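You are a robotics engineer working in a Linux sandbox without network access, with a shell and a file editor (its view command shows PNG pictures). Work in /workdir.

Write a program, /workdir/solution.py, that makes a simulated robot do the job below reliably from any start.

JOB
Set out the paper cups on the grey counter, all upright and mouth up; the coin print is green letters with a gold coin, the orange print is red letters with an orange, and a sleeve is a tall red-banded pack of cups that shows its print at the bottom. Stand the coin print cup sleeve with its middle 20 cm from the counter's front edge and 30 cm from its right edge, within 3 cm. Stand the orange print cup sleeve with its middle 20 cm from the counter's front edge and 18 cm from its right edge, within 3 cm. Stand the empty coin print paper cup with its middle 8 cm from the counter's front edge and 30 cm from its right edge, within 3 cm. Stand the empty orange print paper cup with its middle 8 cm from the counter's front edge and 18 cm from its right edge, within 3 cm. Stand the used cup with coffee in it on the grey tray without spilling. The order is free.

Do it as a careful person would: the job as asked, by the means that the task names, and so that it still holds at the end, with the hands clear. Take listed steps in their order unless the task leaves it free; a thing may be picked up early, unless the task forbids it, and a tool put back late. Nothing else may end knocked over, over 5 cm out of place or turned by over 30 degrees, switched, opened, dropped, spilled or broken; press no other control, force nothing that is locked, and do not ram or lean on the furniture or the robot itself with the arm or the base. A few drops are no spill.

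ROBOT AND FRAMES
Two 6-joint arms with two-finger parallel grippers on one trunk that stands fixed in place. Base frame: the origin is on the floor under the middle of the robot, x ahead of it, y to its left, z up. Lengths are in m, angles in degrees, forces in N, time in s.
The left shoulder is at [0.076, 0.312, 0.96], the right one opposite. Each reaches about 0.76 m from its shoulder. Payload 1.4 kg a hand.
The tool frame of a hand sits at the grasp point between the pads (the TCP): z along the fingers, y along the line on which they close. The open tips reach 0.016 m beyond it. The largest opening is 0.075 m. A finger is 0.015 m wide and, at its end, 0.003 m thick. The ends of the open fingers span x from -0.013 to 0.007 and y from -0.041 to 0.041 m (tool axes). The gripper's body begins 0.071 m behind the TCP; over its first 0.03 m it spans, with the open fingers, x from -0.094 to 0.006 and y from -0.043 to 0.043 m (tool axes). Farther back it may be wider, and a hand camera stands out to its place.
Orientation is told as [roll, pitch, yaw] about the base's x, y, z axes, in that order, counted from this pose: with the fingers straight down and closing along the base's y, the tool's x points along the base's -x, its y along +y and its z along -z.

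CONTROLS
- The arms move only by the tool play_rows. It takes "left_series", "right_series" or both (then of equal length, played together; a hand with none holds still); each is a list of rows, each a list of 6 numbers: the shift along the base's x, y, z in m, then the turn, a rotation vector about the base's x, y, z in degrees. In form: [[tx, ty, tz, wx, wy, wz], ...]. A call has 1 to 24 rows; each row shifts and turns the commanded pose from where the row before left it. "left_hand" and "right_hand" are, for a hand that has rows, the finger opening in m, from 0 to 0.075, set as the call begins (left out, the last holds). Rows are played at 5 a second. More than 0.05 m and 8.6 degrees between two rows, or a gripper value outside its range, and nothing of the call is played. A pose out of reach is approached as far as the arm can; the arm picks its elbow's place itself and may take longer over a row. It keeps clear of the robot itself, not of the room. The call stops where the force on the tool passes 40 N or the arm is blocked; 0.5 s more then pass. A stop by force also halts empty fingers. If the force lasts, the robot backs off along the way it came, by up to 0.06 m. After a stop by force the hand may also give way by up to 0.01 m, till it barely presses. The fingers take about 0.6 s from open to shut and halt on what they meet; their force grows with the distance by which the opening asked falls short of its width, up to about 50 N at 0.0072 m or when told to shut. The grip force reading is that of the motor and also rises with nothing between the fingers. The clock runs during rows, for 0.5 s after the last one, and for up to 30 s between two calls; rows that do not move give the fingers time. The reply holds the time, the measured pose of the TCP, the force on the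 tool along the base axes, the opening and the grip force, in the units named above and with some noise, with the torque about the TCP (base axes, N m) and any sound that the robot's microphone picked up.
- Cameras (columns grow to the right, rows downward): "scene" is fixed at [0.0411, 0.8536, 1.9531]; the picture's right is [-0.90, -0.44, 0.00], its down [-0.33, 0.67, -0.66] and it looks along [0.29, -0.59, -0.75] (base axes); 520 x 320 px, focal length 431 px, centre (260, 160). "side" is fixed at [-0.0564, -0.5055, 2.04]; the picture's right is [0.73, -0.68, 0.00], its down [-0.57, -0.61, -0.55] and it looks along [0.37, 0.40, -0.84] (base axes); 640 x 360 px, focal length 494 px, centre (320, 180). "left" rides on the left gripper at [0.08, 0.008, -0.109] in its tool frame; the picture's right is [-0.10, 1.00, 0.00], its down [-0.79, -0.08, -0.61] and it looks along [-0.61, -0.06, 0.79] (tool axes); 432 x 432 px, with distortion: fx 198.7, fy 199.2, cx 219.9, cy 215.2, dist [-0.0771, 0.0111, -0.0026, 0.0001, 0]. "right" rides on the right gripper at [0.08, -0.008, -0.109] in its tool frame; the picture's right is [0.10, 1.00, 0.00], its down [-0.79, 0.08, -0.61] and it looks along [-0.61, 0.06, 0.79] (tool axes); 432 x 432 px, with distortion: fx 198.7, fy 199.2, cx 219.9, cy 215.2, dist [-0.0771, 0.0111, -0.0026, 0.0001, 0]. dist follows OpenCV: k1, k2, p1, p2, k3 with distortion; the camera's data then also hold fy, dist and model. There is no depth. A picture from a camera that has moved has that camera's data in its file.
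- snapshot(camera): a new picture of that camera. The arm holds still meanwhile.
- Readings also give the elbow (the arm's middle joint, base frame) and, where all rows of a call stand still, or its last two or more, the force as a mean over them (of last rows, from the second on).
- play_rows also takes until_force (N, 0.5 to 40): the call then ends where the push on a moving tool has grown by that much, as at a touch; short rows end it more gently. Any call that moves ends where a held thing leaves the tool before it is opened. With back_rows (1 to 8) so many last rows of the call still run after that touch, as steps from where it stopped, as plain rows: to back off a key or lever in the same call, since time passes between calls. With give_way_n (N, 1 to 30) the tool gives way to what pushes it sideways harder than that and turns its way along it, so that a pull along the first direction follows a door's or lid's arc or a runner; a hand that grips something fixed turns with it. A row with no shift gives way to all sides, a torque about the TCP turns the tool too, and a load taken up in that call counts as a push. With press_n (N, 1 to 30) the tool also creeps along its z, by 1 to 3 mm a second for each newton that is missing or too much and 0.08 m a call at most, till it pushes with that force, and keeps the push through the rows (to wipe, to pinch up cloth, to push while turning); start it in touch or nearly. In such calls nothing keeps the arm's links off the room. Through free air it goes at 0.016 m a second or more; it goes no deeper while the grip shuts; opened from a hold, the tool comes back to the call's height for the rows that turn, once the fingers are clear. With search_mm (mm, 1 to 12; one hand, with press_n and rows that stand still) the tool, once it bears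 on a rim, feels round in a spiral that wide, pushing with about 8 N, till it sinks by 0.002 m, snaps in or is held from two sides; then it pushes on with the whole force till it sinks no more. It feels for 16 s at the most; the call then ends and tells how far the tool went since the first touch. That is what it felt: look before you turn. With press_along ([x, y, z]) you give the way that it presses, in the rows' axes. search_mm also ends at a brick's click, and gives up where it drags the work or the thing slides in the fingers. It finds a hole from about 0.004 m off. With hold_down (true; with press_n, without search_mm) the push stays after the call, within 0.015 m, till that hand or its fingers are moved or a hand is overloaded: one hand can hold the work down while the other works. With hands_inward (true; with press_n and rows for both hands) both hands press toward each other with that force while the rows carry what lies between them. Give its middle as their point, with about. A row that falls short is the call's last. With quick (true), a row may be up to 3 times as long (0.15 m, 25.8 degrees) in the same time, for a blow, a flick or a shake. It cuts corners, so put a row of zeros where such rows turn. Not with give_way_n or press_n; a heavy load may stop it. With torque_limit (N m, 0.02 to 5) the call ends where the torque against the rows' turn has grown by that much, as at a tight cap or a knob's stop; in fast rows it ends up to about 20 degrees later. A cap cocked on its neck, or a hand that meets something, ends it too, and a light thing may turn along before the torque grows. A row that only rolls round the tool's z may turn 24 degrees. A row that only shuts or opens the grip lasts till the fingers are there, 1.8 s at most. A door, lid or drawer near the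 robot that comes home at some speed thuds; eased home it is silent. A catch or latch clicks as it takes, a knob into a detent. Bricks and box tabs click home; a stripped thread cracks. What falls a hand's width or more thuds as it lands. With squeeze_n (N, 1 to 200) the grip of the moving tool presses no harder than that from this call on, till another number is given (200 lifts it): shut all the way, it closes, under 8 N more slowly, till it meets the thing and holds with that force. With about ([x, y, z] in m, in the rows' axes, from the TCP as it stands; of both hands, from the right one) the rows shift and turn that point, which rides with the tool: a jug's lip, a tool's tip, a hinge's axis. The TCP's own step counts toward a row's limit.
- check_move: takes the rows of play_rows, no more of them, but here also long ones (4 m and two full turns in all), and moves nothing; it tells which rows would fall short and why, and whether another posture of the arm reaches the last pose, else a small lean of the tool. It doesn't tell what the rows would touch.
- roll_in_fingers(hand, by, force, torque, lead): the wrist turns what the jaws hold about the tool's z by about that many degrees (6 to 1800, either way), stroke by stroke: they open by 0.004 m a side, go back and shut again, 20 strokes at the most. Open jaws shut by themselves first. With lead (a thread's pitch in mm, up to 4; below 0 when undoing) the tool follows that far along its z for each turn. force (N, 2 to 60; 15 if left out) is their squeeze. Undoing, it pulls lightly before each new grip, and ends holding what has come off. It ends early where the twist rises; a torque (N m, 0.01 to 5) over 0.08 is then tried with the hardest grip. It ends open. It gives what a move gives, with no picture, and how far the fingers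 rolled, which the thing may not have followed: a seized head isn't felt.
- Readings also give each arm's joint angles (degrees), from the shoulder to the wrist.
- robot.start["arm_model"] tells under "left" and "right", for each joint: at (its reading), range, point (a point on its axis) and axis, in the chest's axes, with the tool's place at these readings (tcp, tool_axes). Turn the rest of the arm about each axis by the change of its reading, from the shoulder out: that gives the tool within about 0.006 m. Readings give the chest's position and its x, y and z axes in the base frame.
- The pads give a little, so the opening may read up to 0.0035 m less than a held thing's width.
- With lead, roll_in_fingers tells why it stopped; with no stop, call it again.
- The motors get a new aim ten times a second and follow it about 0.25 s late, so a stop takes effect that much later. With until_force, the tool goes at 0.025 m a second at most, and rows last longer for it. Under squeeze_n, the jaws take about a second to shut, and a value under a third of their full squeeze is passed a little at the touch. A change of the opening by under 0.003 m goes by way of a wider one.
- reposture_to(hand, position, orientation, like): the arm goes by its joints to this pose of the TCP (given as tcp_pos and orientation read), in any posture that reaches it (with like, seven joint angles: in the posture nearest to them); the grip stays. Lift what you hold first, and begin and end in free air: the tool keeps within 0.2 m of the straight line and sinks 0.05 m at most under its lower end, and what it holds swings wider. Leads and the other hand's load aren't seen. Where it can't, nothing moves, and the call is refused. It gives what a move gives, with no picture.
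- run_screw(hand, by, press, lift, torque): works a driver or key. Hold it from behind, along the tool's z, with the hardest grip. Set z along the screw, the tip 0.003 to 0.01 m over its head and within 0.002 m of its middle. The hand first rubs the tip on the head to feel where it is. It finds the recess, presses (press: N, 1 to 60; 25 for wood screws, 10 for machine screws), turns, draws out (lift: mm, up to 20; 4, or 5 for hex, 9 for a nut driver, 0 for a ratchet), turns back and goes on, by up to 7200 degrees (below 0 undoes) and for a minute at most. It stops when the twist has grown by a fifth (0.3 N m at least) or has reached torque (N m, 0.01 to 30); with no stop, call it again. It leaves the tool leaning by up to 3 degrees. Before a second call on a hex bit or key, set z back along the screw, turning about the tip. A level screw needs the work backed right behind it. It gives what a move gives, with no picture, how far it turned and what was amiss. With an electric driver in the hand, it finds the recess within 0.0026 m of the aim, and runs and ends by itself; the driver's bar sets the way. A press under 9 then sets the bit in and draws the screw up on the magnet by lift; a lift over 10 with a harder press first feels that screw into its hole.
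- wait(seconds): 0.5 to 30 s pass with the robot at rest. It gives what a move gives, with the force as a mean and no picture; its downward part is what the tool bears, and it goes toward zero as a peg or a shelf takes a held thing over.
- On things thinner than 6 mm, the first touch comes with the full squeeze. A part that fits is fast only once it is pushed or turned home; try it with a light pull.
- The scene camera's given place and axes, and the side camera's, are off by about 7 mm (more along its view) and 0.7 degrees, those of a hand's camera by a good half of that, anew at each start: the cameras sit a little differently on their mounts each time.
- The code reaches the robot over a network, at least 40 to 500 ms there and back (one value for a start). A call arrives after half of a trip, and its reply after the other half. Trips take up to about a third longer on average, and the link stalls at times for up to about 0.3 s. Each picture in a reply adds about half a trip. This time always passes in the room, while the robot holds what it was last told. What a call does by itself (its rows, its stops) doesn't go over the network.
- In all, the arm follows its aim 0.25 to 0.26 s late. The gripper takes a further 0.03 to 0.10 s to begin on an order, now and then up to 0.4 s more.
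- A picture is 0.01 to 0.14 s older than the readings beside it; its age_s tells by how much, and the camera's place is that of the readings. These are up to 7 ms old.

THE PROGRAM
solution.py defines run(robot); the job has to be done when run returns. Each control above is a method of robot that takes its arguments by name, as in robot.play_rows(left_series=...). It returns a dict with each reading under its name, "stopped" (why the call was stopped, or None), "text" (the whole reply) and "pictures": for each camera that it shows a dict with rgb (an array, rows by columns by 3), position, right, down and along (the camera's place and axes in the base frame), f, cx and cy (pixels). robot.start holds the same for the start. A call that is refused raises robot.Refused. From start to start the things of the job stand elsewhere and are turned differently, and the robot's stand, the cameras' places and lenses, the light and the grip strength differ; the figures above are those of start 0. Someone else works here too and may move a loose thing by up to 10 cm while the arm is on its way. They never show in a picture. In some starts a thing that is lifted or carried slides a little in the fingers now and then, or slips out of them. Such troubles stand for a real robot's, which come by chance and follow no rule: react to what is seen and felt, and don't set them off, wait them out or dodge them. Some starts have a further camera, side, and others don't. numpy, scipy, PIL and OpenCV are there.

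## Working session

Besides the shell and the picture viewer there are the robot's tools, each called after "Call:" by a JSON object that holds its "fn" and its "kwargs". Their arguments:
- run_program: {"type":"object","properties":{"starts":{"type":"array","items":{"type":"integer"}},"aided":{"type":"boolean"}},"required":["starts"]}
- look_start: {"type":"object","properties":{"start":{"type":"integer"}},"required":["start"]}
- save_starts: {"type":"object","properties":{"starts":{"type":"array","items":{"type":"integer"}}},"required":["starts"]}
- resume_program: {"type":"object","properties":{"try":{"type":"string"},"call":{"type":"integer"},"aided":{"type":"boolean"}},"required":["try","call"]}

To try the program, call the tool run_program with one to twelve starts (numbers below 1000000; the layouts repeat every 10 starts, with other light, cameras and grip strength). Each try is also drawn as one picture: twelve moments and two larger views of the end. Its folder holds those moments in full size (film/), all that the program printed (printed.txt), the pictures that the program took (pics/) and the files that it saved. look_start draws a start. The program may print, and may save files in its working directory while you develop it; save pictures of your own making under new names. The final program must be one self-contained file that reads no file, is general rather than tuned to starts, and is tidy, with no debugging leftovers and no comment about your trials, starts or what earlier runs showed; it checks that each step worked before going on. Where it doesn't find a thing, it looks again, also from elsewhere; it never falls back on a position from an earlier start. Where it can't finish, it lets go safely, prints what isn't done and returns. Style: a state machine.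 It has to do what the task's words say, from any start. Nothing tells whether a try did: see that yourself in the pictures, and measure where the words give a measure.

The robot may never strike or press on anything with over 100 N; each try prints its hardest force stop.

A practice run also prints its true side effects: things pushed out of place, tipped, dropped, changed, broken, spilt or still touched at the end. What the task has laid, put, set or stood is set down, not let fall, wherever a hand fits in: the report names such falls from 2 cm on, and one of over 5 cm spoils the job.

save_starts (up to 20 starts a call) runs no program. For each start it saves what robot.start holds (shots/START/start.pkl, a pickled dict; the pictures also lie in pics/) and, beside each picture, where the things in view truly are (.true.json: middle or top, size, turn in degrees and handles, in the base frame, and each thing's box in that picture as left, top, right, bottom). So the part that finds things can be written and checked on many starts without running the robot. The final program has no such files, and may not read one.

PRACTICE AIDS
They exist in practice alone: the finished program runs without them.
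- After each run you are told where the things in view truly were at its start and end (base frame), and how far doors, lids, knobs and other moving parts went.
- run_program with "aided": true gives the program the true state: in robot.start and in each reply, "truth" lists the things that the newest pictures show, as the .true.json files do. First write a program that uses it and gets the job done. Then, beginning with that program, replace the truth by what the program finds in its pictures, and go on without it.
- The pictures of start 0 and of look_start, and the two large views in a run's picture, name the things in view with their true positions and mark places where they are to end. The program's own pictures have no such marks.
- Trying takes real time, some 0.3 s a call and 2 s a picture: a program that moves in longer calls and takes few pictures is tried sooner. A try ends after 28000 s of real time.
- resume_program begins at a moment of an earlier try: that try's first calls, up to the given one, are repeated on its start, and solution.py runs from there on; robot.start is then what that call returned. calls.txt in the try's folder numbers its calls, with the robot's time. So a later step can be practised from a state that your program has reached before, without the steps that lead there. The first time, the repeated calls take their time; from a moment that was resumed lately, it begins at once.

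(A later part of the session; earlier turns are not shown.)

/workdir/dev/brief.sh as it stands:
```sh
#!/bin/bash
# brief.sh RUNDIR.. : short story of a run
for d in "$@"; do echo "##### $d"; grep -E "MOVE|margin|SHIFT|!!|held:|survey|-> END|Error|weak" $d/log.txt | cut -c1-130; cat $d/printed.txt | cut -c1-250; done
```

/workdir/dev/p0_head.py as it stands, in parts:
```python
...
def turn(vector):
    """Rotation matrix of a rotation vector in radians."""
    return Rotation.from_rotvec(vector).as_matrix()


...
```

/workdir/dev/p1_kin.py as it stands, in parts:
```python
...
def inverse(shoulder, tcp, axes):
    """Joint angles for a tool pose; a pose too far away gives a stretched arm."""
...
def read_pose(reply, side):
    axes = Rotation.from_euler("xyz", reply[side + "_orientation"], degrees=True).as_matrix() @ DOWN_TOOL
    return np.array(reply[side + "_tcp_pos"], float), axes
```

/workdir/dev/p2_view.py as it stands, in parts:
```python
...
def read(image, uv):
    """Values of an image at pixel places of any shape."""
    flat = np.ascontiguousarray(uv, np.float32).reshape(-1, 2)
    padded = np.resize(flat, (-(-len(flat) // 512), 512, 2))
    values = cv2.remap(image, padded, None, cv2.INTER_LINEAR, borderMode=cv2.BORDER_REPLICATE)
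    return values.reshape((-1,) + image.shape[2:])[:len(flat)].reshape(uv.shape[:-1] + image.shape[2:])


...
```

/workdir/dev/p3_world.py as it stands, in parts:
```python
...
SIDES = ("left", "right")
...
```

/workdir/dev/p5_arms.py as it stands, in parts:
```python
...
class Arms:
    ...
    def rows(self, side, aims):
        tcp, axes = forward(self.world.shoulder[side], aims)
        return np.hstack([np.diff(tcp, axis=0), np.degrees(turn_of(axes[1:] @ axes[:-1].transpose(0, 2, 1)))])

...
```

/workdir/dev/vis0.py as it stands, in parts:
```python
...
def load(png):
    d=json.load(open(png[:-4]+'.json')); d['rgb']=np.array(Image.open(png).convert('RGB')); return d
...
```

```bash
cd /workdir; dev/brief.sh runs/013_start{24,25,27,28} | grep -v "margin" | cut -c1-125
```

```text
##### runs/013_start24
   survey None 7 ['0.75 0.74 0.81 0.83 0.75 0.87', '0.75 0.70 0.81 0.76 0.81', '0.78 0.76 0.73 0.80 0.75 0.87', '0.71 0.68 0.
   MOVE coin cup left dip 45 head [-7.5 -7.5] to [ 0.384 -0.126] n 7 cost 2.6
   held: moved by [ 0.2 -0.5 -3.3] foot z 15.0 clear 0.91
   held: moved by [-4.5  0.1  2.7] foot z 22.0 clear 0.87
   MOVE used cup left dip 45 head [-22.5 -45. ] to [0.517 0.173] n 13 cost 8.0
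   !! call 74 heard None stopped stopped in row 2 (left hand): the force on the tool passed its limit at 40 N (the readings a
   MOVE coin sleeve right dip 13 head [ 7.5 75. ] to [ 0.502 -0.13 ] n 15 cost 48.5
      weak/shifted orange sleeve q 0.57 sight 0.45 [0. 0.]
   held: moved by [ 3.7  0.5 -1.2] foot z 12.4 clear 0.91
   held: moved by [ 0.9 -1.5  0. ] foot z 20.3 clear 0.88
   MOVE used cup left dip 45 head [ -7.5 -45. ] to [0.517 0.173] n 12 cost 7.6
      weak/shifted coin sleeve q 0.64 sight 1.22 [-1.5  3. ]
   !! call 141 heard None stopped stopped in row 1 (left hand): the force on the tool passed its limit at 40 N (the readings 
   !! call 142 heard None stopped stopped in row 6 (left hand): the force on the tool passed its limit at 40 N (the readings 
   MOVE used cup left dip 45 head [ -7.5 -45. ] to [0.517 0.173] n 12 cost 10.5
      weak/shifted coin sleeve q 0.75 sight 1.34 [-1.5  3. ]
      weak/shifted coin sleeve q 0.95 sight 0.90 [-1.5  1.5]
      weak/shifted used cup q 0.88 sight 0.56 [1.5 0. ]
   held: moved by [-1.8 -0.5 -0.8] foot z 31.8 clear 0.93
   held: moved by [ 9.8 -7.9 -8.8] foot z 33.3 clear 0.71
      weak/shifted coin sleeve q 0.64 sight 0.45 [-1.5 -1.5]
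   MOVE orange cup right dip 32 head [15.  37.5] to [ 0.384 -0.249] n 20 cost 22.0
   MOVE orange cup right dip 32 head [15.  37.5] to [ 0.383 -0.249] n 20 cost 21.5
   held: moved by [-1.5 -1.2  0.3] foot z 15.7 clear 0.67
   held: moved by [ 0.8 -1.  -0. ] foot z 17.5 clear 0.88
   MOVE orange sleeve right dip 13 head [45. 60.] to [ 0.503 -0.25 ] n 12 cost 36.9
      weak/shifted coin sleeve q 0.91 sight 1.34 [-1.5  3. ]
   held: moved by [ 0.9  0.9 -1.2] foot z 18.1 clear 0.74
   held: moved by [ 2.7  2.2 -1.2] foot z 19.7 clear 0.84
      weak/shifted orange cup q 0.78 sight 0.63 [0. 0.]
== -> END t=376.6 call 284 real 630
LIFT was cut short: stopped in row 2 (left hand): the force on the tool passed its limit at 40 N (the readings are from after
LIFT was cut short: stopped in row 1 (left hand): the force on the tool passed its limit at 40 N (the readings are from after
SET_DOWN was cut short: stopped in row 6 (left hand): the force on the tool passed its limit at 40 N (the readings are from a
All five things stand in their places.
##### runs/013_start25
   survey None 7 ['0.75 0.77 0.77 0.77 0.76 0.87', '0.78 0.74 0.84 0.76 0.78', '0.76 0.71 0.84 0.83 0.78 0.87', '0.74 0.68 0.
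   MOVE coin cup right dip 45 head [37.5 37.5] to [ 0.389 -0.123] n 7 cost 2.7
   held: moved by [ 0.8  0.6 -1.7] foot z 11.2 clear 0.93
   held: moved by [ 0.8  2.7 -0.5] foot z 18.8 clear 0.87
   MOVE used cup left dip 32 head [0. 0.] to [0.57  0.175] n 13 cost 15.5
   MOVE used cup left dip 32 head [0. 0.] to [0.57  0.175] n 13 cost 15.4
   held: moved by [-15.   -2.4   5. ] foot z 39.7 clear 0.79
   held: moved by [17.   1.2 -6. ] foot z 29.1 clear 0.83
   MOVE orange cup right dip 21 head [-37.5  37.5] to [ 0.391 -0.244] n 19 cost 18.4
      weak/shifted orange sleeve q -0.02 sight 1.04 [ 3. -3.]
      weak/shifted coin sleeve q 0.48 sight 1.53 [ 0.  -1.5]
      weak/shifted orange cup q 0.22 sight 1.44 [-1.5  1.5]
   SHIFT inf
   MOVE orange cup right dip 21 head [-30.  45.] to [ 0.39  -0.244] n 20 cost 19.6
   held: moved by [-0.  -0.6  0. ] foot z 14.9 clear 0.89
   held: moved by [-0.4 -0.4  0. ] foot z 18.8 clear 0.91
   MOVE coin sleeve right dip 13 head [45. 75.] to [ 0.51  -0.124] n 13 cost 35.3
      weak/shifted orange cup q 0.92 sight 0.73 [ 0. -3.]
   held: moved by [2.7 2.6 5.8] foot z 30.7 clear 0.78
   held: moved by [ 2.3  3.8 -0.6] foot z -1.7 clear 0.66
   MOVE orange sleeve right dip 13 head [52.5 60. ] to [ 0.511 -0.244] n 9 cost 35.7
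      weak/shifted used cup q 0.85 sight 0.97 [-1.5  1.5]
      weak/shifted used cup q 0.81 sight 1.00 [-1.5 -1.5]
      weak/shifted used cup q 0.82 sight 1.00 [1.5 1.5]
      weak/shifted used cup q 0.93 sight 1.00 [-1.5  3. ]
   held: moved by [ 1.3 -0.4 -0. ] foot z 18.5 clear 0.75
   held: moved by [-0.5  0.6  1.3] foot z 19.2 clear 0.85
      weak/shifted orange sleeve q 0.94 sight 1.27 [0. 0.]
== -> END t=355.3 call 228 real 547
All five things stand in their places.
##### runs/013_start27
   survey None 7 ['0.75 0.74 0.81 0.84 0.81 0.87', '0.70 0.74 0.82 0.76 0.74', '0.77 0.75 0.82 0.80 0.67 0.87', '0.74 0.73 0.
   MOVE coin cup right dip 45 head [52.5 52.5] to [ 0.389 -0.128] n 7 cost 2.3
   held: moved by [ 0.9  0.3 -0. ] foot z 13.2 clear 0.75
   held: moved by [-2.6 -3.4  1.7] foot z 21.6 clear 0.78
   MOVE used cup left dip 45 head [-15.   0.] to [0.52  0.175] n 13 cost 8.0
      weak/shifted used cup q 0.91 sight 1.45 [0. 0.]
   held: moved by [-3.9 -0.2 -1.3] foot z 24.2 clear 0.85
   MOVE used cup left dip 45 head [-15.   0.] to [0.52  0.175] n 13 cost 8.8
   MOVE used cup left dip 45 head [-15.   0.] to [0.52  0.175] n 13 cost 8.8
      weak/shifted used cup q 0.87 sight 0.48 [0. 0.]
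   MOVE used cup left dip 45 head [-15.   0.] to [0.52  0.175] n 13 cost 8.7
      weak/shifted used cup q 0.60 sight 0.50 [0. 0.]
   held: moved by [ 2.1 -1.9  1.2] foot z 33.8 clear 0.72
   held: moved by [0. 0. 0.] foot z 38.7 clear 0.79
   MOVE orange cup right dip 32 head [15. 15.] to [ 0.39  -0.246] n 21 cost 20.5
      weak/shifted coin sleeve q 0.92 sight 0.46 [-3. -3.]
   held: moved by [-0.3 -0.9 -0. ] foot z 12.9 clear 0.84
   held: moved by [ 1.5 -2.7 -1.3] foot z 20.6 clear 0.88
   held: moved by [-0.5 -0.1  0. ] foot z 18.0 clear 0.93
      weak/shifted used cup q 0.72 sight 1.00 [1.5 3. ]
RETREAT was cut short: out of reach
Not done: the orange sleeve is not in its place, the coin sleeve is not in its place, the orange cup is not in its place.
##### runs/013_start28
   survey None 7 ['0.76 0.75 0.81 0.80 0.83 0.87', '0.68 0.82 0.70 0.67', '0.76 0.74 0.80 0.73 0.69 0.79', '0.72 0.72 0.76 0.
   MOVE coin cup left dip 45 head [0. 0.] to [ 0.438 -0.075] n 4 cost 2.6
   held: moved by [-4.5  1.7  2.8] foot z 22.5 clear 0.85
   held: moved by [-1.7 -0.   0.5] foot z 22.5 clear 0.62
      weak/shifted coin cup q 0.77 sight 1.00 [-1.5  0. ]
   MOVE used cup left dip 45 head [-52.5 -52.5] to [0.532 0.205] n 15 cost 8.1
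   held: moved by [-0.3  0.4 -0.8] foot z 32.2 clear 0.90
   held: moved by [ 3.6 -2.6 -5. ] foot z 36.2 clear 0.74
   MOVE orange cup right dip 45 head [ 7.5 30. ] to [ 0.437 -0.197] n 13 cost 5.3
   held: moved by [-2.  -0.3  0.8] foot z 17.5 clear 0.69
   held: moved by [-0.9  0.1  0.7] foot z 19.3 clear 0.68
      weak/shifted coin cup q 0.93 sight 0.65 [0. 0.]
   MOVE coin sleeve right dip 13 head [45. 75.] to [ 0.557 -0.077] n 8 cost 35.9
      weak/shifted orange sleeve q 0.73 sight 0.64 [-1.5  0. ]
      weak/shifted used cup q 0.82 sight 0.50 [ 0. -3.]
   held: moved by [0.  0.7 0.8] foot z 14.7 clear 0.86
   held: moved by [-0.3  1.6  0.5] foot z 16.4 clear 0.83
      weak/shifted used cup q 0.70 sight 0.45 [3. 3.]
   MOVE orange sleeve right dip 13 head [52.5 67.5] to [ 0.557 -0.197] n 7 cost 32.4
      weak/shifted used cup q 0.48 sight 0.53 [-1.5 -3. ]
      weak/shifted orange cup q 0.85 sight 0.45 [ 0. -3.]
   SHIFT 0.14022838514366506
      weak/shifted used cup q -0.26 sight 2.00 [1.5 1.5]
   SHIFT 0.14200088027896166
   MOVE orange sleeve right dip 13 head [52.5 67.5] to [ 0.557 -0.198] n 7 cost 32.2
      weak/shifted used cup q 0.45 sight 0.53 [3. 3.]
   SHIFT 0.13859022332040621
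      weak/shifted used cup q -0.31 sight 2.00 [1.5 1.5]
   SHIFT 0.14200088027896166
   MOVE orange sleeve right dip 13 head [52.5 67.5] to [ 0.557 -0.199] n 7 cost 32.1
      weak/shifted used cup q 0.49 sight 0.53 [0. 3.]
      weak/shifted orange cup q 0.75 sight 0.47 [ 0. -3.]
   SHIFT 0.14000089285429596
      weak/shifted used cup q -0.29 sight 2.00 [1.5 1.5]
   SHIFT 0.1405008896768985
   MOVE orange sleeve right dip 13 head [52.5 67.5] to [ 0.557 -0.199] n 7 cost 32.1
      weak/shifted used cup q 0.51 sight 0.53 [1.5 3. ]
   SHIFT 0.1400035713830189
      weak/shifted used cup q -0.29 sight 2.00 [1.5 1.5]
   SHIFT 0.14200088027896166
   MOVE orange sleeve right dip 13 head [52.5 67.5] to [ 0.557 -0.2  ] n 7 cost 32.1
      weak/shifted used cup q 0.50 sight 0.53 [0. 3.]
      weak/shifted orange cup q 0.88 sight 0.47 [0. 3.]
   SHIFT 0.1401508116280461
      weak/shifted used cup q -0.28 sight 2.00 [3.  1.5]
   SHIFT 0.14200088027896166
   MOVE orange sleeve right dip 13 head [52.5 67.5] to [ 0.557 -0.2  ] n 7 cost 32.0
      weak/shifted used cup q 0.55 sight 0.53 [0. 3.]
      weak/shifted orange cup q 0.72 sight 0.45 [ 0. -3.]
   SHIFT 0.14000089285429596
      weak/shifted used cup q -0.31 sight 2.00 [1.5 1.5]
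   SHIFT 0.14201408380861388
   MOVE orange sleeve right dip 13 head [52.5 67.5] to [ 0.557 -0.201] n 7 cost 32.0
      weak/shifted used cup q 0.44 sight 0.53 [1.5 3. ]
   SHIFT 0.14000089285429596
      weak/shifted used cup q 0.81 sight 0.56 [0. 3.]
      weak/shifted used cup q -0.29 sight 2.00 [1.5 1.5]
   SHIFT 0.14200088027896166
   MOVE orange sleeve right dip 13 head [52.5 67.5] to [ 0.557 -0.201] n 7 cost 32.0
      weak/shifted used cup q 0.52 sight 0.53 [0. 3.]
      weak/shifted orange cup q 0.85 sight 0.45 [0.  1.5]
   SHIFT 0.14015081162804613
      weak/shifted used cup q -0.30 sight 2.00 [1.5 1.5]
   SHIFT 0.14200088027896166
   MOVE orange sleeve right dip 13 head [52.5 67.5] to [ 0.557 -0.201] n 7 cost 32.0
      weak/shifted used cup q 0.47 sight 0.53 [0. 3.]
      weak/shifted orange cup q 0.87 sight 0.45 [0.  1.5]
   SHIFT 0.14000357138301886
      weak/shifted used cup q 0.83 sight 0.56 [0. 0.]
      weak/shifted used cup q -0.30 sight 2.00 [1.5 1.5]
   SHIFT 0.14200088027896166
   MOVE orange sleeve right dip 13 head [52.5 67.5] to [ 0.557 -0.202] n 7 cost 32.0
      weak/shifted used cup q 0.52 sight 0.53 [0. 3.]
      weak/shifted orange cup q 0.91 sight 0.45 [0.  1.5]
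   SHIFT 0.14000089285429598
      weak/shifted used cup q -0.31 sight 2.00 [1.5 3. ]
   SHIFT 0.14200088027896166
   MOVE orange sleeve right dip 13 head [52.5 67.5] to [ 0.556 -0.202] n 7 cost 32.0
      weak/shifted used cup q 0.49 sight 0.53 [1.5 3. ]
      weak/shifted orange cup q 0.84 sight 0.45 [-1.5  1.5]
   SHIFT 0.13850090252413544
      weak/shifted used cup q -0.27 sight 2.00 [1.5 1.5]
   SHIFT 0.14200088027896166
   MOVE orange sleeve right dip 13 head [52.5 67.5] to [ 0.556 -0.202] n 7 cost 32.0
      weak/shifted used cup q 0.48 sight 0.53 [0. 3.]
      weak/shifted orange cup q 0.84 sight 0.45 [0. 3.]
   SHIFT 0.1401508116280461
      weak/shifted used cup q 0.91 sight 0.56 [0. 3.]
      weak/shifted used cup q -0.31 sight 2.00 [1.5 1.5]
   SHIFT 0.14200088027896166
   MOVE orange sleeve right dip 13 head [52.5 67.5] to [ 0.556 -0.203] n 7 cost 32.0
      weak/shifted used cup q 0.49 sight 0.53 [0. 3.]
      weak/shifted orange cup q 0.60 sight 0.45 [1.5 0. ]
   SHIFT 0.1400035713830189
      weak/shifted used cup q 0.90 sight 0.58 [0. 3.]
      weak/shifted used cup q -0.27 sight 2.00 [1.5 1.5]
   SHIFT 0.14201408380861388
   MOVE orange sleeve right dip 13 head [52.5 67.5] to [ 0.556 -0.203] n 7 cost 32.0
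      weak/shifted used cup q 0.53 sight 0.53 [3. 3.]
      weak/shifted orange cup q 0.90 sight 0.47 [0.  1.5]
   SHIFT 0.14000357138301892
      weak/shifted used cup q -0.31 sight 2.00 [ 1.5 -1.5]
   SHIFT 0.14201408380861388
== -> END t=444.8 call 379 real 721
Not done: the orange sleeve is not in its place.
```

```bash
cd /workdir && awk '/MOVE used cup/{n++} n==1' runs/013_start24/log.txt | head -40 | cut -c1-175; echo ....; awk '/MOVE used cup/{n++} n==2' runs/013_start24/log.txt | sed -n 18,40p | cut -c1-175
```

```text
   MOVE used cup left dip 45 head [-22.5 -45. ] to [0.517 0.173] n 13 cost 8.0
   look #24 left stray [ 1.2 -1.3 -0.5] [-0.3 -0.1 -0.2] os:1.00/0.77 cs:0.51/0.76 uc:1.00/0.80 oc:1.00/0.76 counter:0.12/0.87
   look #25 scene stray [ 0. -0.  0.] [-0.  0.  0.] os:0.97/0.75 cs:1.00/0.75 cc:0.23/0.85 uc:0.84/0.82 oc:1.00/0.76 counter:0.71/0.87
      target err [ 0.8 -6.5] z -0.5 tilt 0 miss [-218.7  132.2  189.9]
   look #26 left stray [-1.4 -1.   0.5] [ 0.1 -0.   0.1] os:0.58/0.74 cs:0.72/0.76 uc:1.00/0.74 oc:0.74/0.78 counter:0.20/0.87
   look #27 scene stray [0.1 0.1 0. ] [ 0. -0.  0.] os:0.97/0.75 cs:1.00/0.75 uc:0.44/0.71 oc:0.90/0.78 counter:0.74/0.87
      target err [ 0.9 -6.6] z -0.5 tilt 0 miss [-73.5  -2.8  91.9]
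      leg off [-1.1  2.3 -0.2] w 0.0747
   line l off [-1.9  1.6 -0.2] [0.  0.2 0.1] lead [-0.1 -0.1  0.2 -0.1  0.2 -0. ] w 0.0747 F [-1.8, 1.0, 1.6]
== -> APPROACH t=85.7 call 60 real 139
   look #28 left stray [-0.5 -1.9  0.5] [ 0.   0.2 -0.2] os:0.44/0.83 cs:0.27/0.74 uc:0.95/0.78 oc:0.16/0.82 counter:0.19/0.87
      target err [ 3.3 -7.5] z -0.5 tilt 0 miss [-63.3   0.9  12. ]
   line l off [-0.   0.3  1.9] [-0. -0. -0.] lead [-0.1  0.   0.4 -0.2  0.3 -0. ] w 0.0747 F [-7.3, 2.4, -1.9]
   look #29 left stray [-0.8 -2.   0.1] [-0.   0.1 -0.2] os:0.64/0.79 cs:0.11/0.80 uc:0.90/0.82 oc:0.23/0.80 counter:0.16/0.86
      target err [ 3.8 -7.6] z -0.5 tilt 0 miss [-40.7  -0.3   1.5]
   line l off [-0.   0.4  0.7] [-0.1 -0.3  0.1] lead [-0.1  0.3 -0.1  0.2  0.2 -0. ] w 0.0747 F [-7.4, 4.9, -1.6]
   line l off [0.3 0.  1.1] [-0.1 -0.3  0.1] lead [-0.1  0.5 -0.4  0.5  0.1 -0. ] w 0.0747 F [-8.9, 4.2, -2.3]
   line l off [-2.1  0.5 -5.8] [ 0.6  0.9 -0.2] lead [-0.1  0.1 -0.1 -0.   0.2 -0.1] w 0.0747 F [-11.5, 7.0, -3.8]
   look #30 left stray [-1.4 -1.6 -1.3] [ 0.2  0.4 -0.2] os:0.79/0.81 uc:0.39/0.73 oc:0.31/0.82 counter:0.11/0.87
      target err [ 2.9 -6.7] z -0.5 tilt 0 miss [-1.8 -0.4 -7.5]
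   line l off [ -0.8   0.4 -11.9] [0.7 1.2 0. ] lead [-0.2 -0.8  0.4 -0.5  0.2 -0.1] w 0.0747 F [-1.4, 1.0, -1.2]
   look #31 left stray [-1.  -1.8 -0.6] [ 0.1  0.1 -0.2] os:0.79/0.79 uc:0.39/0.72 oc:0.27/0.81 counter:0.11/0.86
      target err [ 2.8 -6.3] z -0.5 tilt 0 miss [ -0.2  -0.1 -11.3]
   line l off [ 0.5 -0.3  0. ] [ 0.1 -0.   0. ] lead [-0.1 -1.1  0.9 -0.8  0.1 -0.1] w 0.0747 F [8.1, -5.4, 1.3]
   look #32 left stray [-0.7 -1.7 -1.1] [ 0.1  0.1 -0.2] os:0.76/0.80 uc:0.42/0.78 oc:0.39/0.82 counter:0.11/0.87
      target err [ 2.5 -7. ] z -0.5 tilt 0 miss [ 0.7  0.4 -0.5]
== -> GRASP t=96.2 call 71 real 156
== -> LIFT t=98.9 call 72 real 160
   width 0.0619 1.9
   !! call 74 heard None stopped stopped in row 2 (left hand): the force on the tool passed its limit at 40 N (the readings are from after the stop); the commanded pose is now
   line l off [ 3.1 -0.6 11.7] [-0.9 -1.5  0.1] lead [-0.1  0.5 -0.2  0.2  0.2 -0. ] w 0.0619 F [8.9, -5.1, 0.3]
   line l off [-1.6  0.3  1.9] [-0.1 -0.2 -0. ] lead [-0.1  1.  -0.8  0.4  0.2 -0.1] w 0.0617 F [0.0, 0.3, -0.6]
== -> RELEASE t=106.7 call 76 real 177
   width 0.0617 2.0
== -> WITHDRAW t=108.9 call 77 real 180
   width 0.0746 0.1
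   line l off [ 4.  -1.7 20.3] [-1.6 -2.6 -0.3] lead [-0.1  0.   0.7  0.1  0.2 -0.2] w 0.0746 F [7.3, -3.8, 0.6]
   line l off [ 1.8 -0.8 10.9] [-1.1 -1.6  0.2] lead [-0.   0.9  0.2  1.   0.1 -0.1] w 0.0746 F [7.5, -3.4, 2.5]
   line l off [-0.   0.1  4.5] [-0.4 -0.8  0.1] lead [-0.   1.3 -0.2  1.4  0.  -0. ] w 0.0746 F [0.5, 0.9, -1.1]
   look #33 left stray [ 1.2  1.  -0. ] [ 0.1  0.3 -0. ] os:0.44/0.81 cs:0.34/0.75 uc:0.95/0.77 oc:0.23/0.85 counter:0.20/0.87
....
   line l off [0.2 0.3 0.4] [-0.2 -0.2  0. ] lead [ 0.2  2.2 -0.2  1.5 -1.1 -0.4] w 0.0746 F [-7.8, 5.0, -1.9]
   line l off [ 0.4 -0.1 -1.3] [-0.2 -0.2  0. ] lead [ 0.2  2.3 -0.8  2.1 -1.1 -0.4] w 0.0746 F [-12.1, 7.5, -4.1]
   look #57 left stray [-1.  -1.3 -1.2] [-0.4  0.1 -0.1] os:0.55/0.77 cs:0.25/0.54 uc:0.48/0.59 oc:0.61/0.75
      target err [ 8.4 -4.6] z -0.5 tilt 0 miss [-5.1 -2.  -2.7]
   line l off [-0.2 -0.6  0.1] [-0.3  0.2  0.1] lead [ 0.2  2.2 -0.5  1.8 -1.  -0.2] w 0.0746 F [-7.2, 5.2, -1.9]
   look #58 left stray [-0.6 -1.5 -0.7] [-0.3  0.  -0.2] os:0.57/0.79 cs:0.12/0.67 uc:0.53/0.60 oc:0.65/0.71
      target err [ 7.8 -4.4] z -0.5 tilt 0 miss [ 0.8 -1.1  0.6]
== -> GRASP t=189.7 call 138 real 314
== -> LIFT t=192.6 call 139 real 318
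   width 0.0592 2.9
   !! call 141 heard None stopped stopped in row 1 (left hand): the force on the tool passed its limit at 40 N (the readings are from after the stop); the commanded pose is no
   !! call 142 heard None stopped stopped in row 6 (left hand): the force on the tool passed its limit at 40 N (the readings are from after the stop); the commanded pose is no
== -> WITHDRAW t=199.8 call 143 real 333
   width 0.0753 0.0
   line l off [ -1.4   0.8 -12.3] [ 0.9  1.9 -0.2] lead [ 0.1  0.9  0.7  0.7 -0.7 -0.3] w 0.0753 F [11.2, -8.4, 2.8]
   line l off [-3.3 -1.1 -8.9] [ 0.1  1.4 -0.1] lead [ 0.1  0.6  0.4  0.6 -0.3 -0.1] w 0.0753 F [9.5, -7.1, 2.0]
   line l off [-1.5  0.4 -2.2] [ 0.1  0.6 -0.2] lead [ 0.   0.6  0.3  0.3 -0.1 -0.2] w 0.0753 F [9.6, -8.1, 2.1]
   look #59 left stray [ 2.5  0.9 -0.8] [ 0.2 -0.2  0.1] cs:0.42/0.79 uc:1.00/0.77 oc:0.29/0.81
      target err [ 4.1 -5.7] z -0.5 tilt 0 miss [-49.3   2.6   5.2]
== -> RETREAT t=205.6 call 147 real 342
== -> PLAN t=210.1 call 148 real 347
   look #60 scene stray [-0.  -0.2  0.1] [-0.  0. -0.] os:0.97/0.75 cs:1.00/0.71 cc:1.00/0.81 uc:1.00/0.83 oc:1.00/0.75 counter:0.95/0.87
   look #61 left stray [-0.3 -0.8  0.8] [-0.5 -0.6 -0. ] os:0.20/0.77 cs:1.00/0.73 uc:1.00/0.81 oc:1.00/0.77
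```

```bash
cd /workdir && cat > dev/calls.py <<'E'
# calls.py RUN a b : commanded vs measured joints per call
import sys; exec(open('/workdir/dev/lib.py').read())
np.set_printoptions(precision=2)
st,calls=pickle.load(open(sys.argv[1]+'/rec.pkl','rb')); a,b=int(sys.argv[2]),int(sys.argv[3])
sh={h:np.add(st['chest position'],[st['arm_model'][h]['point'][0][0],st['arm_model'][h]['point'][0][1],st['arm_model'][h]['point'][1][2]]) for h in SIDES}
cmd={h:read_pose(st,h) for h in SIDES}
for i,(n,kw,r) in enumerate(calls,1):
    if n!='play_rows': continue
    h='left' if 'left_series' in kw else 'right'; p,R=cmd[h]; rows=np.array(kw[h+'_series'])
    for row in rows: p=p+row[:3]; R=turn(np.radians(row[3:]))@R
    m=read_pose(r,h)
    if a<=i<=b: print(i,h[0],'t %.1f'%r['time_s'],len(rows),'rows d',(rows[:,:3].sum(0)*1000).round(1),'cmd-meas',((p-m[0])*1000).round(1),'qc',np.degrees(inverse(sh[h],p,R)),'lag',np.degrees(inverse(sh[h],p,R)-inverse(sh[h],*m)),'F',r[h+'_wrist_force'],r[h+'_gripper_width'],(r['stopped'] or '')[:30], '' if len(sys.argv)<5 else r['text'][:int(sys.argv[4])])
    cmd[h]=m if r['stopped'] or 'out of reach' in r['text'] else (p,R)
E
python3 dev/calls.py runs/013_start24 58 81; python3 - <<'E'
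import pickle
st,c=pickle.load(open('/workdir/runs/013_start24/rec.pkl','rb'))
print(c[73][2]['text'][:1200]); print(c[73][1]); print(c[72][1])
E
```

```text
60 l t 85.7 7 rows d [ 12.2   1.8 -87.1] cmd-meas [-0.1  0.8 -8.5] qc [-32.93  35.91  72.6   24.21   7.68 -12.3 ] lag [ 0.02  0.6   0.56 -0.47  0.09  0.2 ] F [-1.8, 1.0, 1.6] 0.0747  
62 l t 88.4 9 rows d [22.4 -9.1 -6.1] cmd-meas [ 0.8  1.4 -5. ] qc [-32.64  41.83  64.56  25.7    8.16 -12.11] lag [ 0.03  0.54 -0.08  0.05  0.4   0.16] F [-7.3, 2.4, -1.9] 0.0747  
64 l t 90.3 5 rows d [14.7 -6.4 -0.6] cmd-meas [ 0.4  0.6 -5.2] qc [-32.28  46.7   56.18  29.33   7.65 -11.84] lag [ 0.06  0.91 -0.93  0.86 -0.    0.16] F [-7.4, 4.9, -1.6] 0.0747  
65 l t 91.7 4 rows d [12.1 -5.5 -0.4] cmd-meas [ 0.   0.8 -6.3] qc [-32.05  51.57  47.41  33.42   7.34 -11.68] lag [ 0.09  1.1  -1.2   1.15 -0.16  0.19] F [-8.9, 4.2, -2.3] 0.0747  
66 l t 93.1 4 rows d [11.1 -4.7 -0.6] cmd-meas [ 1.3 -0.1  0. ] qc [-31.82  57.28  36.82  38.48   7.1  -11.52] lag [ 0.05  0.29 -0.45 -0.02  0.01  0.03] F [-11.5, 7.0, -3.8] 0.0747  
68 l t 94.7 3 rows d [ 0.6  0.3 10.6] cmd-meas [ 0.8 -0.3 15. ] qc [-31.75  54.88  39.99  35.92   7.08 -11.77] lag [ 0.02 -1.93  1.29 -1.21  0.02 -0.11] F [-1.4, 1.0, -1.2] 0.0747  
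70 l t 96.2 3 rows d [-0.3  0.4  6.6] cmd-meas [ 0.1  0.5 10.1] qc [-31.72  54.06  40.38  35.72   7.04 -11.7 ] lag [ 0.07 -1.74  1.74 -1.35 -0.09 -0.08] F [8.1, -5.4, 1.3] 0.0747  
72 l t 98.9 7 rows d [0. 0. 0.] cmd-meas [ 2.4 -0.4  9.9] qc [-31.72  54.06  40.38  35.72   7.04 -11.7 ] lag [ 0.07 -0.86  0.27 -0.92  0.04 -0.04] F [3.5, -2.2, -0.3] 0.0619  
73 l t 100.8 6 rows d [-2.8  1.1 32.5] cmd-meas [ 1.7 -0.5 -3.4] qc [-31.83  62.53  15.79  52.53   7.25 -11.62] lag [-0.05  1.22 -1.62  0.43  0.36  0.04] F [-7.4, 4.4, -2.9] 0.0619  
74 l t 102.3 2 rows d [ 1.7 -1.8 -3.7] cmd-meas [12.8 -7.3 37.1] qc [-31.96  63.6   14.63  52.51   7.5  -11.56] lag [ -0.09   2.42 -10.03   1.24   0.53   0.02] F [4.8, -3.1, -1.5] 0.0619 stopped in row 2 (left hand):  
75 l t 104.9 10 rows d [-4.4  2.6 -0.1] cmd-meas [-1.2  0.8 -6.9] qc [-31.91  46.48  55.79  28.26   7.05 -11.49] lag [-0.    0.38  0.38  0.06 -0.    0.11] F [8.9, -5.1, 0.3] 0.0619  
76 l t 106.7 6 rows d [ -3.9   2.7 -19.8] cmd-meas [ -1.3   0.9 -16.5] qc [-31.88  48.01  55.89  29.51   6.99 -11.39] lag [-0.    1.77 -0.63  0.98  0.01  0.1 ] F [0.0, 0.3, -0.6] 0.0617  
77 l t 108.9 7 rows d [0. 0. 0.] cmd-meas [ -1.2   1.3 -17.5] qc [-31.88  48.01  55.89  29.51   6.99 -11.39] lag [ 0.05  1.83 -0.56  0.95 -0.05  0.11] F [-3.8, 2.7, -2.0] 0.0746  
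78 l t 111.8 11 rows d [-12.1   2.3  28.7] cmd-meas [ -4.4   1.6 -11.8] qc [-32.38  40.91  63.79  25.19   7.38 -11.81] lag [-0.15  0.28  1.12  0.33  0.28 -0.33] F [7.3, -3.8, 0.6] 0.0746  
79 l t 114.0 8 rows d [-16.1   7.7  -9.8] cmd-meas [ -4.9   1.7 -14.6] qc [-32.66  37.82  70.06  23.88   7.76 -12.26] lag [-0.19  0.9   0.38  1.16  0.26 -0.15] F [7.5, -3.4, 2.5] 0.0746  
80 l t 115.7 5 rows d [-31.9  13.9  -0.5] cmd-meas [ -4.7   1.1 -14.4] qc [-33.34  30.32  81.39  21.24   8.18 -12.57] lag [-0.2   1.11  0.12  1.27  0.15 -0.21] F [0.5, 0.9, -1.1] 0.0746  
time_s: 102.3
left_tcp_pos: [0.595, -0.0192, 0.9595]
left_orientation: [-3.9, -43.2, -16.0]
left_wrist_force: [4.8, -3.1, -1.5]
left_torque: [0.04, 0.07, 0.01]
left_gripper_width: 0.0619
left_grasp_force: 1.4
left_joint angles: [31.9, 60.7, 0.0, 25.6, 50.8, 97.0, 11.6]
left_elbow: [0.2769, 0.1692, 1.089]
right_tcp_pos: [0.2315, -0.3136, 1.1304]
right_orientation: [-0.2, -50.1, -4.7]
right_wrist_force: [0.5, -0.5, -0.2]
right_torque: [0.01, -0.01, 0.05]
right_gripper_width: 0.0749
right_grasp_force: 0.1
right_joint angles: [-3.9, -45.3, 0.0, 105.8, 69.4, 90.8, 0.5]
right_elbow: [-0.106, -0.2884, 1.146]
left joints allow a turn about the tool's z of: [130.0, -100.0]
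chest position: [-0.0002, 0.0001, 0.9599]
chest axes: [[1.0, 0.0, 0.0], [0.0, 1.0, 0.0], [0.0, 0.0, 1.0]]
stops so far: 1, the hardest at 40 N
stopped in row 2 (left hand): the force on the tool passed its limit at 40 N (the readings are from after the stop); the commanded pose is now the measured one
{'left_series': [[0.00030130325900912247, -0.0004965181112402267, 0.0004195537815478989, 0.003931145677985931, -0.16518300143155207, 0.0132044333854615], [0.001407835982068728, -0.0013134536289905532, -0.004169317775978398, 0.12234989080342462, -0.030234793814269925, 0.013255149613109739]]}
{'left_series': [[-0.0016022877672910996, 0.0009506526188673148, -0.0018462331358891637, 0.4390196939651875, 0.6837274174260243, 0.0004934588023816271], [-5.6385600102570876e-05, -8.939663761799166e-05, 0.006476560931870434, 0.05556081240755373, 0.011308278921950785, 0.000279895388596859], [8.435752782964823e-05, -0.0002010781854847321, 0.008615543779982415, 0.015552735282724243, -0.06200699914156583, -0.001273653833441604], [0.0002910978115256979, -0.0003281422051297708, 0.008598129686527067, 0.01244347196090502, -0.06038980869011191, -0.0026273943232337474], [-0.0005007407257398011, 0.00019246325319254715, 0.006449828165721372, 0.008453602744367078, -0.04730101653938709, -0.002908138540015087], [-0.0010011688972320076, 0.0005384715599706658, 0.0041776671614548455, 0.005237931507718355, -0.03289484734735092, -0.002409228237392005]]}
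```

```bash
cd /workdir && echo "--- 25 a"; awk '/MOVE used cup/{n++} n==1' runs/013_start25/log.txt | sed -n 9,22p | cut -c1-165; echo "--- 25 b"; grep -B12 -A1 "SHIFT inf" runs/013_start25/log.txt | cut -c1-165; echo "--- 25 c";  awk '/MOVE coin sleeve/{n++} n==1' runs/013_start25/log.txt | sed -n 22,46p | cut -c1-165
```

```text
--- 25 a
   line l off [0.4 3.5 0.6] [ 0.1 -0.1  0.2] lead [ 0.1  0.1 -0.1 -0.1 -0.   0.1] w 0.0752 F [-4.1, 2.6, 1.9]
== -> APPROACH t=96.6 call 58 real 148
   look #28 left stray [-0.4 -0.2 -0.7] [ 0.6 -0.1 -0.2] os:0.79/0.80 cs:0.60/0.75 uc:1.00/0.76 oc:1.00/0.79
      target err [11.4  1.8] z -0.5 tilt 0 miss [-66.7   3.2  12.3]
   line l off [-0.3  2.1  1.7] [ 0.2 -0.2  0.2] lead [ 0.   0.3 -0.4 -0.  -0.2  0. ] w 0.0752 F [-5.4, 4.1, -1.0]
   look #29 left stray [ 0.6 -0.6 -0.9] [ 0.3  0.  -0.3] os:0.58/0.80 cs:0.34/0.81 uc:1.00/0.75 oc:0.97/0.78
      target err [10.8  1.4] z -0.5 tilt 0 miss [-38.6   1.8   1.1]
   line l off [ 1.  -0.2  1.8] [-0.2 -0.3  0.3] lead [ 0.   0.3 -0.2 -0.  -0.3  0.1] w 0.0752 F [-6.4, 4.3, -1.6]
   line l off [-0.4 -1.1  0.5] [-0.   0.1 -0.1] lead [ 0.1  0.2  0.1 -0.2 -0.3  0.2] w 0.0752 F [-6.0, 5.5, -0.9]
   line l off [1.  1.  1.6] [-0.1 -0.   0. ] lead [ 0.   0.2  0.3 -0.4 -0.2  0.1] w 0.0752 F [-6.4, 4.3, -1.6]
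   look #30 left stray [ 0.3 -0.1  0.7] [ 0.4  0.1 -0.3] os:0.41/0.77 uc:0.50/0.83 oc:1.00/0.82
      target err [4.4 3.1] z -0.5 tilt 0 miss [ 7.2 -0.1  3.4]
   line l off [ -0.6   0.8 -10.7] [ 0.6  0.9 -0.2] lead [-0.1 -0.3  0.1 -0.4 -0.1  0.1] w 0.0752 F [8.6, -5.6, 0.1]
   look #31 left stray [ 1.   1.9 -0.2] [0.4 0.1 0. ] os:0.45/0.80 uc:0.35/0.84 oc:0.90/0.78
--- 25 b
     used cup       [0.568 0.174] [0.258 0.598] [0.    0.583] 0.30 err [7.2 1.8] z 3.5 tilt 0
     orange cup     [ 0.676 -0.196] [0.365 0.228] [0.    0.561] 0.00 err [7.3 1.5] z -0.5 tilt 0
     tray [0.66 0.22 0.  ] counter [ 0.312 -0.425  0.003] [array([ 0.5,  1.3, -1.7, -1.7, -0.3,  2.1]), array([ 0.1,  0.5, -1.7, -6.3, -1.7,  0.4])]
   MOVE orange cup right dip 21 head [-37.5  37.5] to [ 0.391 -0.244] n 19 cost 18.4
   look #50 right stray [1.2 0.9 0.3] [-0.2  0.1  0.3] os:0.91/0.71 cs:0.43/0.76 oc:0.81/0.79 counter:0.15/0.86
   look #51 scene stray [ 0.1 -0.   0. ] [-0. -0. -0.] os:0.87/0.75 cs:1.00/0.75 cc:1.00/0.79 uc:1.00/0.86 oc:0.85/0.78 counter:0.90/0.87
      target err [7.2 1.5] z -0.5 tilt 0 miss [ -99.5 -166.7  207.7]
      weak/shifted orange sleeve q -0.02 sight 1.04 [ 3. -3.]
      weak/shifted coin sleeve q 0.48 sight 1.53 [ 0.  -1.5]
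      weak/shifted orange cup q 0.22 sight 1.44 [-1.5  1.5]
   look #52 right stray [7.8 6.  1.7] [ 0.8 -0.8  0.8] os:0.75/0.26 cs:0.52/0.14 oc:0.87/0.12 counter:0.10/0.00
   look #53 scene stray [ 0.1 -0.   0. ] [-0. -0.  0.] os:0.27/0.60 cs:1.00/0.75 cc:1.00/0.77 uc:1.00/0.86 oc:0.56/0.74 counter:0.50/0.87
   SHIFT inf
      target err [5.8 1.1] z -0.5 tilt 0 miss [-70.5  13.1  90.2]
--- 25 c
   line r off [-0.2 -1.   2.4] [-0.1 -0.4 -0.2] lead [ 0.2  0.5 -0.3  0.1 -0.2 -0. ] w 0.075 F [-1.9, -1.3, 1.2]
   look #77 right stray [-2.  -0.3 -3.4] [0.1 0.2 0.2] cs:0.43/0.79 uc:0.15/0.60
      target err [12.3  4.5] z 0.5 tilt 0 miss [-3.4  0.4 -0.4]
== -> GRASP t=269.7 call 173 real 411
== -> LIFT t=272.5 call 174 real 415
   width 0.072 15.2
   line r off [ 0.7 -0.1  3.4] [ 0.3 -0.6 -0. ] lead [ 0.2  1.7 -4.1  1.4 -0.1 -0.1] w 0.072 F [0.5, 0.9, -0.6]
   look #78 right stray [0. 0. 0.] [-0.  0. -0.] 
      target err [7.5 1.4] z 56.5 tilt 4 miss 
   held: moved by [2.7 2.6 5.8] foot z 30.7 clear 0.78
== -> CARRY t=275.3 call 177 real 421
      leg off [13.2  4.2 33.8] w 0.072
      leg off [18.2  6.3 58.8] w 0.0717
      leg off [ -5.3  -3.  -17.6] w 0.0715
   look #79 right stray [0.8 0.5 0.6] [-0.   0.1 -0. ] cc:0.24/0.85
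      target err [-1.7  0.3] z 2.5 tilt 5 miss 
   held: moved by [ 2.3  3.8 -0.6] foot z -1.7 clear 0.66
   line r off [-1.9  3.4 -6.7] [-0.   2.1 -0.8] lead [ 0.1 -0.3 -0.7  0.3 -0.2  0.2] w 0.0715 F [3.7, -1.7, -1.3]
== -> SET_DOWN t=290.9 call 185 real 449
   line r off [0.2 1.2 0.1] [0.1 0.3 0.1] lead [ 0.1 -0.2 -0.7  0.1 -0.2  0.1] w 0.0715 F [7.9, -2.5, -0.5]
== -> RELEASE t=292.7 call 186 real 452
   width 0.0715 19.1
== -> WITHDRAW t=294.9 call 187 real 455
   width 0.0747 0.0
   line r off [ 0.9 -1.1 -3.5] [-0.5  0.7 -0.1] lead [ 0.1  0.1  0.1 -0.6  0.1  0.2] w 0.0747 F [4.0, -1.5, -1.6]
```

```bash
cd /workdir && echo "--- 27"; awk '/MOVE used cup/{n++} n>=1 && n<=3' runs/013_start27/log.txt | grep -E "look.*left|line|==|target|held" | awk '/APPROACH/{p=1} /RETREAT/{p=0} p' | cut -c1-150 | head -64; tail -22 runs/013_start27/log.txt | cut -c1-165
```

```text
--- 27
== -> APPROACH t=87.0 call 60 real 149
   look #28 left stray [ 0.2 -2.4  0.2] [ 0.3  0.3 -0.2] os:0.81/0.80 cs:0.27/0.74 uc:0.95/0.78 oc:0.32/0.79 counter:0.12/0.86
      target err [ 8.8 -2.8] z -0.5 tilt 0 miss [-61.7  -0.2  10.8]
   line l off [ 0.6 -1.3 -0.4] [-0.3  0.  -0.2] lead [ 0.1  0.1  0.2  0.1 -0.2  0.2] w 0.0753 F [-6.5, 4.1, -1.8]
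   look #29 left stray [-0.2 -2.1  0.1] [ 0.2  0.2 -0.1] os:0.88/0.80 cs:0.11/0.80 uc:0.13/0.85 oc:0.31/0.79
      target err [ 8.5 -3.3] z -0.5 tilt 0 miss [-39.7  -1.3  -0.5]
   line l off [-1.5  0.5  0.2] [-0.1  0.2  0.2] lead [ 0.1  0.3 -0.1 -0.  -0.2  0.4] w 0.0753 F [-6.6, 4.4, -2.4]
   line l off [ 0.5 -0.1  0.4] [-0.1 -0.1 -0.1] lead [ 0.   0.3 -0.   0.  -0.1  0.3] w 0.0753 F [-14.3, 8.9, -3.4]
   line l off [ 0.1 -0.   0.7] [-0.1 -0.1 -0.1] lead [ 0.   0.5 -0.3  0.3 -0.   0.3] w 0.0753 F [-9.5, 5.4, -2.8]
   look #30 left stray [-0.4 -1.5 -2. ] [-0.3 -0.  -0.1] os:1.00/0.80 uc:0.42/0.65 oc:0.45/0.77
      target err [14.7 -4.8] z -0.5 tilt 0 miss [-6.8 -0.2 -2.2]
   line l off [ 0.9 -1.   0.6] [-0.2 -0.2 -0.2] lead [ 0.   0.5 -0.3  0.5  0.   0.2] w 0.0753 F [-13.0, 7.7, -3.8]
   look #31 left stray [-0.9 -0.6 -4.3] [ 0.7  0.8 -0.3] os:1.00/0.80 uc:0.40/0.78 oc:0.37/0.78
      target err [12.1 -2.9] z -0.5 tilt 0 miss [ 2.5 -1.5 -3.1]
== -> GRASP t=95.9 call 69 real 164
== -> LIFT t=98.7 call 70 real 168
   line l off [ -8.7   2.9 -10.8] [0.9 1.4 0. ] lead [ 0.   1.5 -4.6  1.3  0.1  0. ] w 0.0589 F [-5.7, 3.7, -2.0]
   look #32 left stray [-2.2  2.3 -4.5] [ 0.4  0.6 -0.4] os:1.00/0.79 oc:0.71/0.79
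      target err [3.9 2.9] z -0.5 tilt 0 miss 
   held: moved by [-3.9 -0.2 -1.3] foot z 24.2 clear 0.85
== -> SET_DOWN t=105.6 call 75 real 182
   line l off [ 5.4 -1.2  1.6] [ 0.1 -0.   0.2] lead [ 0.  -0.3 -1.1 -0.5 -0.1  0.1] w 0.0589 F [13.8, -9.2, 2.3]
== -> RELEASE t=108.3 call 76 real 187
== -> WITHDRAW t=110.5 call 77 real 191
   line l off [ -1.5   0.6 -10.2] [ 0.7  1.2 -0.2] lead [ 0.  -0.2 -0.1  0.1  0.2  0.1] w 0.0748 F [13.5, -8.0, 2.4]
   line l off [ 0.4  1.  -4.3] [0.7 0.5 0.1] lead [-0.  -0.7  0.5 -0.4  0.   0. ] w 0.0748 F [7.6, -5.2, 1.1]
   line l off [ 0.3  0.9 -0.8] [ 0.2  0.3 -0.1] lead [-0.1 -0.9  0.7 -0.7  0.1 -0. ] w 0.0748 F [8.2, -4.0, 2.0]
   look #33 left stray [2.  1.3 1.2] [0.2 0.3 0.1] os:0.87/0.80 cs:0.33/0.77 uc:0.95/0.80 oc:0.45/0.80 counter:0.11/0.86
      target err [ 8.3 -2.3] z -0.5 tilt 0 miss [-57.1   4.4  18.1]
== -> APPROACH t=132.5 call 92 real 227
   look #41 left stray [ 0.  -1.3  2. ] [ 0.1  0.1 -0.1] os:0.81/0.81 cs:0.28/0.75 uc:0.95/0.80 oc:0.34/0.79 counter:0.12/0.86
      target err [ 9.1 -2.3] z -0.5 tilt 0 miss [-63.   -1.1  11.4]
   line l off [-0.8  1.3 -0. ] [-0.1 -0.2 -0.1] lead [-0.   0.2 -0.  -0.  -0.1  0. ] w 0.0748 F [-5.5, 2.2, -1.7]
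   look #42 left stray [ 0.3 -1.8  0.8] [-0.1 -0.  -0.2] os:0.89/0.79 cs:0.16/0.69 oc:0.34/0.79
      target err [ 9.1 -2.3] z -0.5 tilt 0 miss [-40.3   0.6  -1.2]
== -> WITHDRAW t=135.3 call 95 real 232
   line l off [-2.5  0.1 -8.9] [ 0.7  1.  -0.1] lead [ 0.  -0.1 -0.2 -0.2 -0.1 -0. ] w 0.0748 F [4.1, -3.7, 1.1]
   line l off [ 1.1 -1.1 -2. ] [-0.1  0.  -0. ] lead [ 0.  -0.4 -0.1 -0.1 -0.   0. ] w 0.0748 F [0.1, 1.5, -1.4]
   line l off [-0.3  1.4  0.7] [ 0.1  0.1 -0.1] lead [-0.  -0.3 -0.1 -0.1  0.1 -0.1] w 0.0748 F [9.6, -5.7, 1.7]
   look #43 left stray [1.5 1.4 0.4] [0.1 0.2 0. ] os:0.84/0.80 cs:0.27/0.75 uc:0.95/0.80 oc:0.37/0.81 counter:0.11/0.85
      target err [ 9.4 -2.7] z -0.5 tilt 0 miss [-60.2   5.9  11.3]
== -> APPROACH t=155.7 call 110 real 263
   look #51 left stray [-0.3 -1.1  1.7] [ 0.1  0.1 -0.2] os:0.80/0.79 cs:0.30/0.76 uc:1.00/0.81 oc:0.39/0.80 counter:0.12/0.86
      target err [ 8.4 -2.1] z -0.5 tilt 0 miss [-62.2  -2.6  13.4]
   line l off [ 0.4 -0.3  1.2] [-0.1 -0.2 -0.1] lead [-0.   0.6 -0.5  0.3  0.  -0. ] w 0.0748 F [-7.1, 4.8, -1.9]
   look #52 left stray [ 0.3 -2.   0.7] [-0.1  0.  -0.2] os:0.85/0.79 cs:0.19/0.71 uc:0.15/0.83 oc:0.34/0.80
      target err [ 8.1 -2.9] z -0.5 tilt 0 miss [-38.8  -0.3   0.2]
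   line l off [0.5 0.4 0.2] [-0.  -0.1  0.2] lead [-0.   0.5 -0.4  0.2 -0.1  0.1] w 0.0748 F [-7.8, 4.4, -2.4]
   line l off [-0.  -0.6  0.7] [-0.  -0.   0.1] lead [ 0.   0.5 -0.3  0.1 -0.1  0.1] w 0.0748 F [-12.3, 7.9, -3.9]
   line l off [-0.1 -0.1  0.5] [-0.1 -0.1  0.1] lead [ 0.   0.6 -0.5  0.3 -0.2  0.2] w 0.0748 F [-8.2, 4.4, -2.8]
   look #53 left stray [ 1.4 -2.2  0.5] [-0.2 -0.1 -0.2] os:1.00/0.80 uc:0.50/0.76 oc:0.48/0.77
      target err [ 4.6 -0.9] z -0.5 tilt 0 miss [ 5.1 -1.1  0.4]
   line l off [ -1.8  -0.5 -13.3] [ 1.   1.2 -0.2] lead [ 0.1 -0.1 -0.5  0.2 -0.2  0.1] w 0.0748 F [12.3, -8.7, 1.9]
   look #54 left stray [ 1.2 -0.9  0.4] [ 0.2  0.3 -0.1] os:1.00/0.81 uc:0.34/0.79 oc:0.35/0.77
      target err [ 2.5 -0.2] z -0.5 tilt 0 miss [  0.    0.5 -13.3]
   line l off [ 0.2  0.6 -5.3] [ 0.3  0.5 -0.1] lead [ 0.1 -0.4 -0.5  0.1 -0.1  0. ] w 0.0748 F [-1.1, -0.5, -1.4]
   look #55 left stray [ 0.6 -1.7  0.1] [ 0.   0.1 -0.1] os:1.00/0.81 uc:0.39/0.74 oc:0.42/0.78
      target err [ 2.3 -0.4] z -0.5 tilt 0 miss [ 0.1 -0.2 -5.6]
== -> WITHDRAW t=166.8 call 121 real 282
   line l off [1.2 0.  0.4] [-0.2 -0.1 -0.1] lead [ 0.  -0.6 -0.2  0.1  0.  -0. ] w 0.0748 F [8.1, -5.0, 1.2]
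   line l off [-0.2 -0.2  0.1] [-0.2  0.  -0.2] lead [-0.  -0.5 -0.4  0.3  0.2 -0.1] w 0.0748 F [7.8, -4.8, 1.3]
   line l off [ 0.4 -0.4  1.5] [ 0.1  0.1 -0.1] lead [-0.  -0.6  0.  -0.1  0.2 -0.1] w 0.0748 F [7.5, -4.2, 1.8]
   look #56 left stray [1.  1.9 0.7] [0.2 0.3 0.1] os:0.83/0.81 cs:0.25/0.74 uc:0.97/0.75 oc:0.31/0.79 counter:0.12/0.86
      target err [ 2.7 -0.7] z -0.5 tilt 0 miss [-60.6   3.5   8.5]
      target err [ 7.3 -0.5] z 22.5 tilt 4 miss 
   held: moved by [ 1.5 -2.7 -1.3] foot z 20.6 clear 0.88
      leg off [1.8 0.5 2. ] w 0.0575
      leg off [-1.7 -1.1  1. ] w 0.0575
   look #82 right stray [ 0.3 -0.7 -1.3] [ 0.1 -0.1  0.1] os:0.41/0.79 cc:1.00/0.81 uc:0.50/0.66 counter:0.45/0.86
      target err [7.3 2.2] z 18.5 tilt 4 miss 
   held: moved by [-0.5 -0.1  0. ] foot z 18.0 clear 0.93
   line r off [-2.2 -0.3 -4.6] [-0.   1.2  0.2] lead [ 0.2  0.1 -0.4  0.1 -0.3  0.1] w 0.0575 F [-1.3, -0.8, 2.0]
== -> SET_DOWN t=260.4 call 190 real 450
   line r off [3.9 0.6 4. ] [ 0.  -0.9 -0. ] lead [ 0.  -0.  -0.2  0.5 -0.1  0. ] w 0.0575 F [0.3, -1.9, 3.0]
   line r off [ 3.  -0.   3.8] [ 0.1 -0.9 -0.2] lead [-0.1 -0.  -0.1  0.9  0.2 -0.1] w 0.0575 F [1.3, -1.1, 1.3]
== -> RELEASE t=262.9 call 192 real 455
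   width 0.0575 4.9
== -> WITHDRAW t=265.1 call 193 real 458
   width 0.0749 0.0
   line r off [ 0.9 -0.2 -1.5] [-0.  -0.1 -0.1] lead [-0.1  0.  -0.1  0.3  0.2  0. ] w 0.0749 F [2.2, 1.8, 0.8]
   line r off [ 0.4  1.3 -0.4] [-0.1 -0.1 -0.1] lead [-0.3 -0.  -0.2  0.5  0.5 -0.1] w 0.0749 F [3.0, 2.2, 1.4]
   line r off [0.4 0.1 1. ] [ 0.2 -0.1 -0.3] lead [-0.4  0.  -0.2  0.5  0.6 -0.3] w 0.0749 F [4.3, 0.1, 0.8]
      weak/shifted used cup q 0.72 sight 1.00 [1.5 3. ]
   look #83 right stray [ 1.3  1.3 -1.6] [0.  0.1 0. ] os:0.46/0.81 cs:0.39/0.80 cc:0.76/0.81 uc:1.00/0.61 oc:1.00/0.79 counter:0.78/0.85
      target err [9.1 0.3] z -0.5 tilt 0 miss [-54.6   2.4   9.8]
== -> RETREAT t=269.9 call 197 real 464
```

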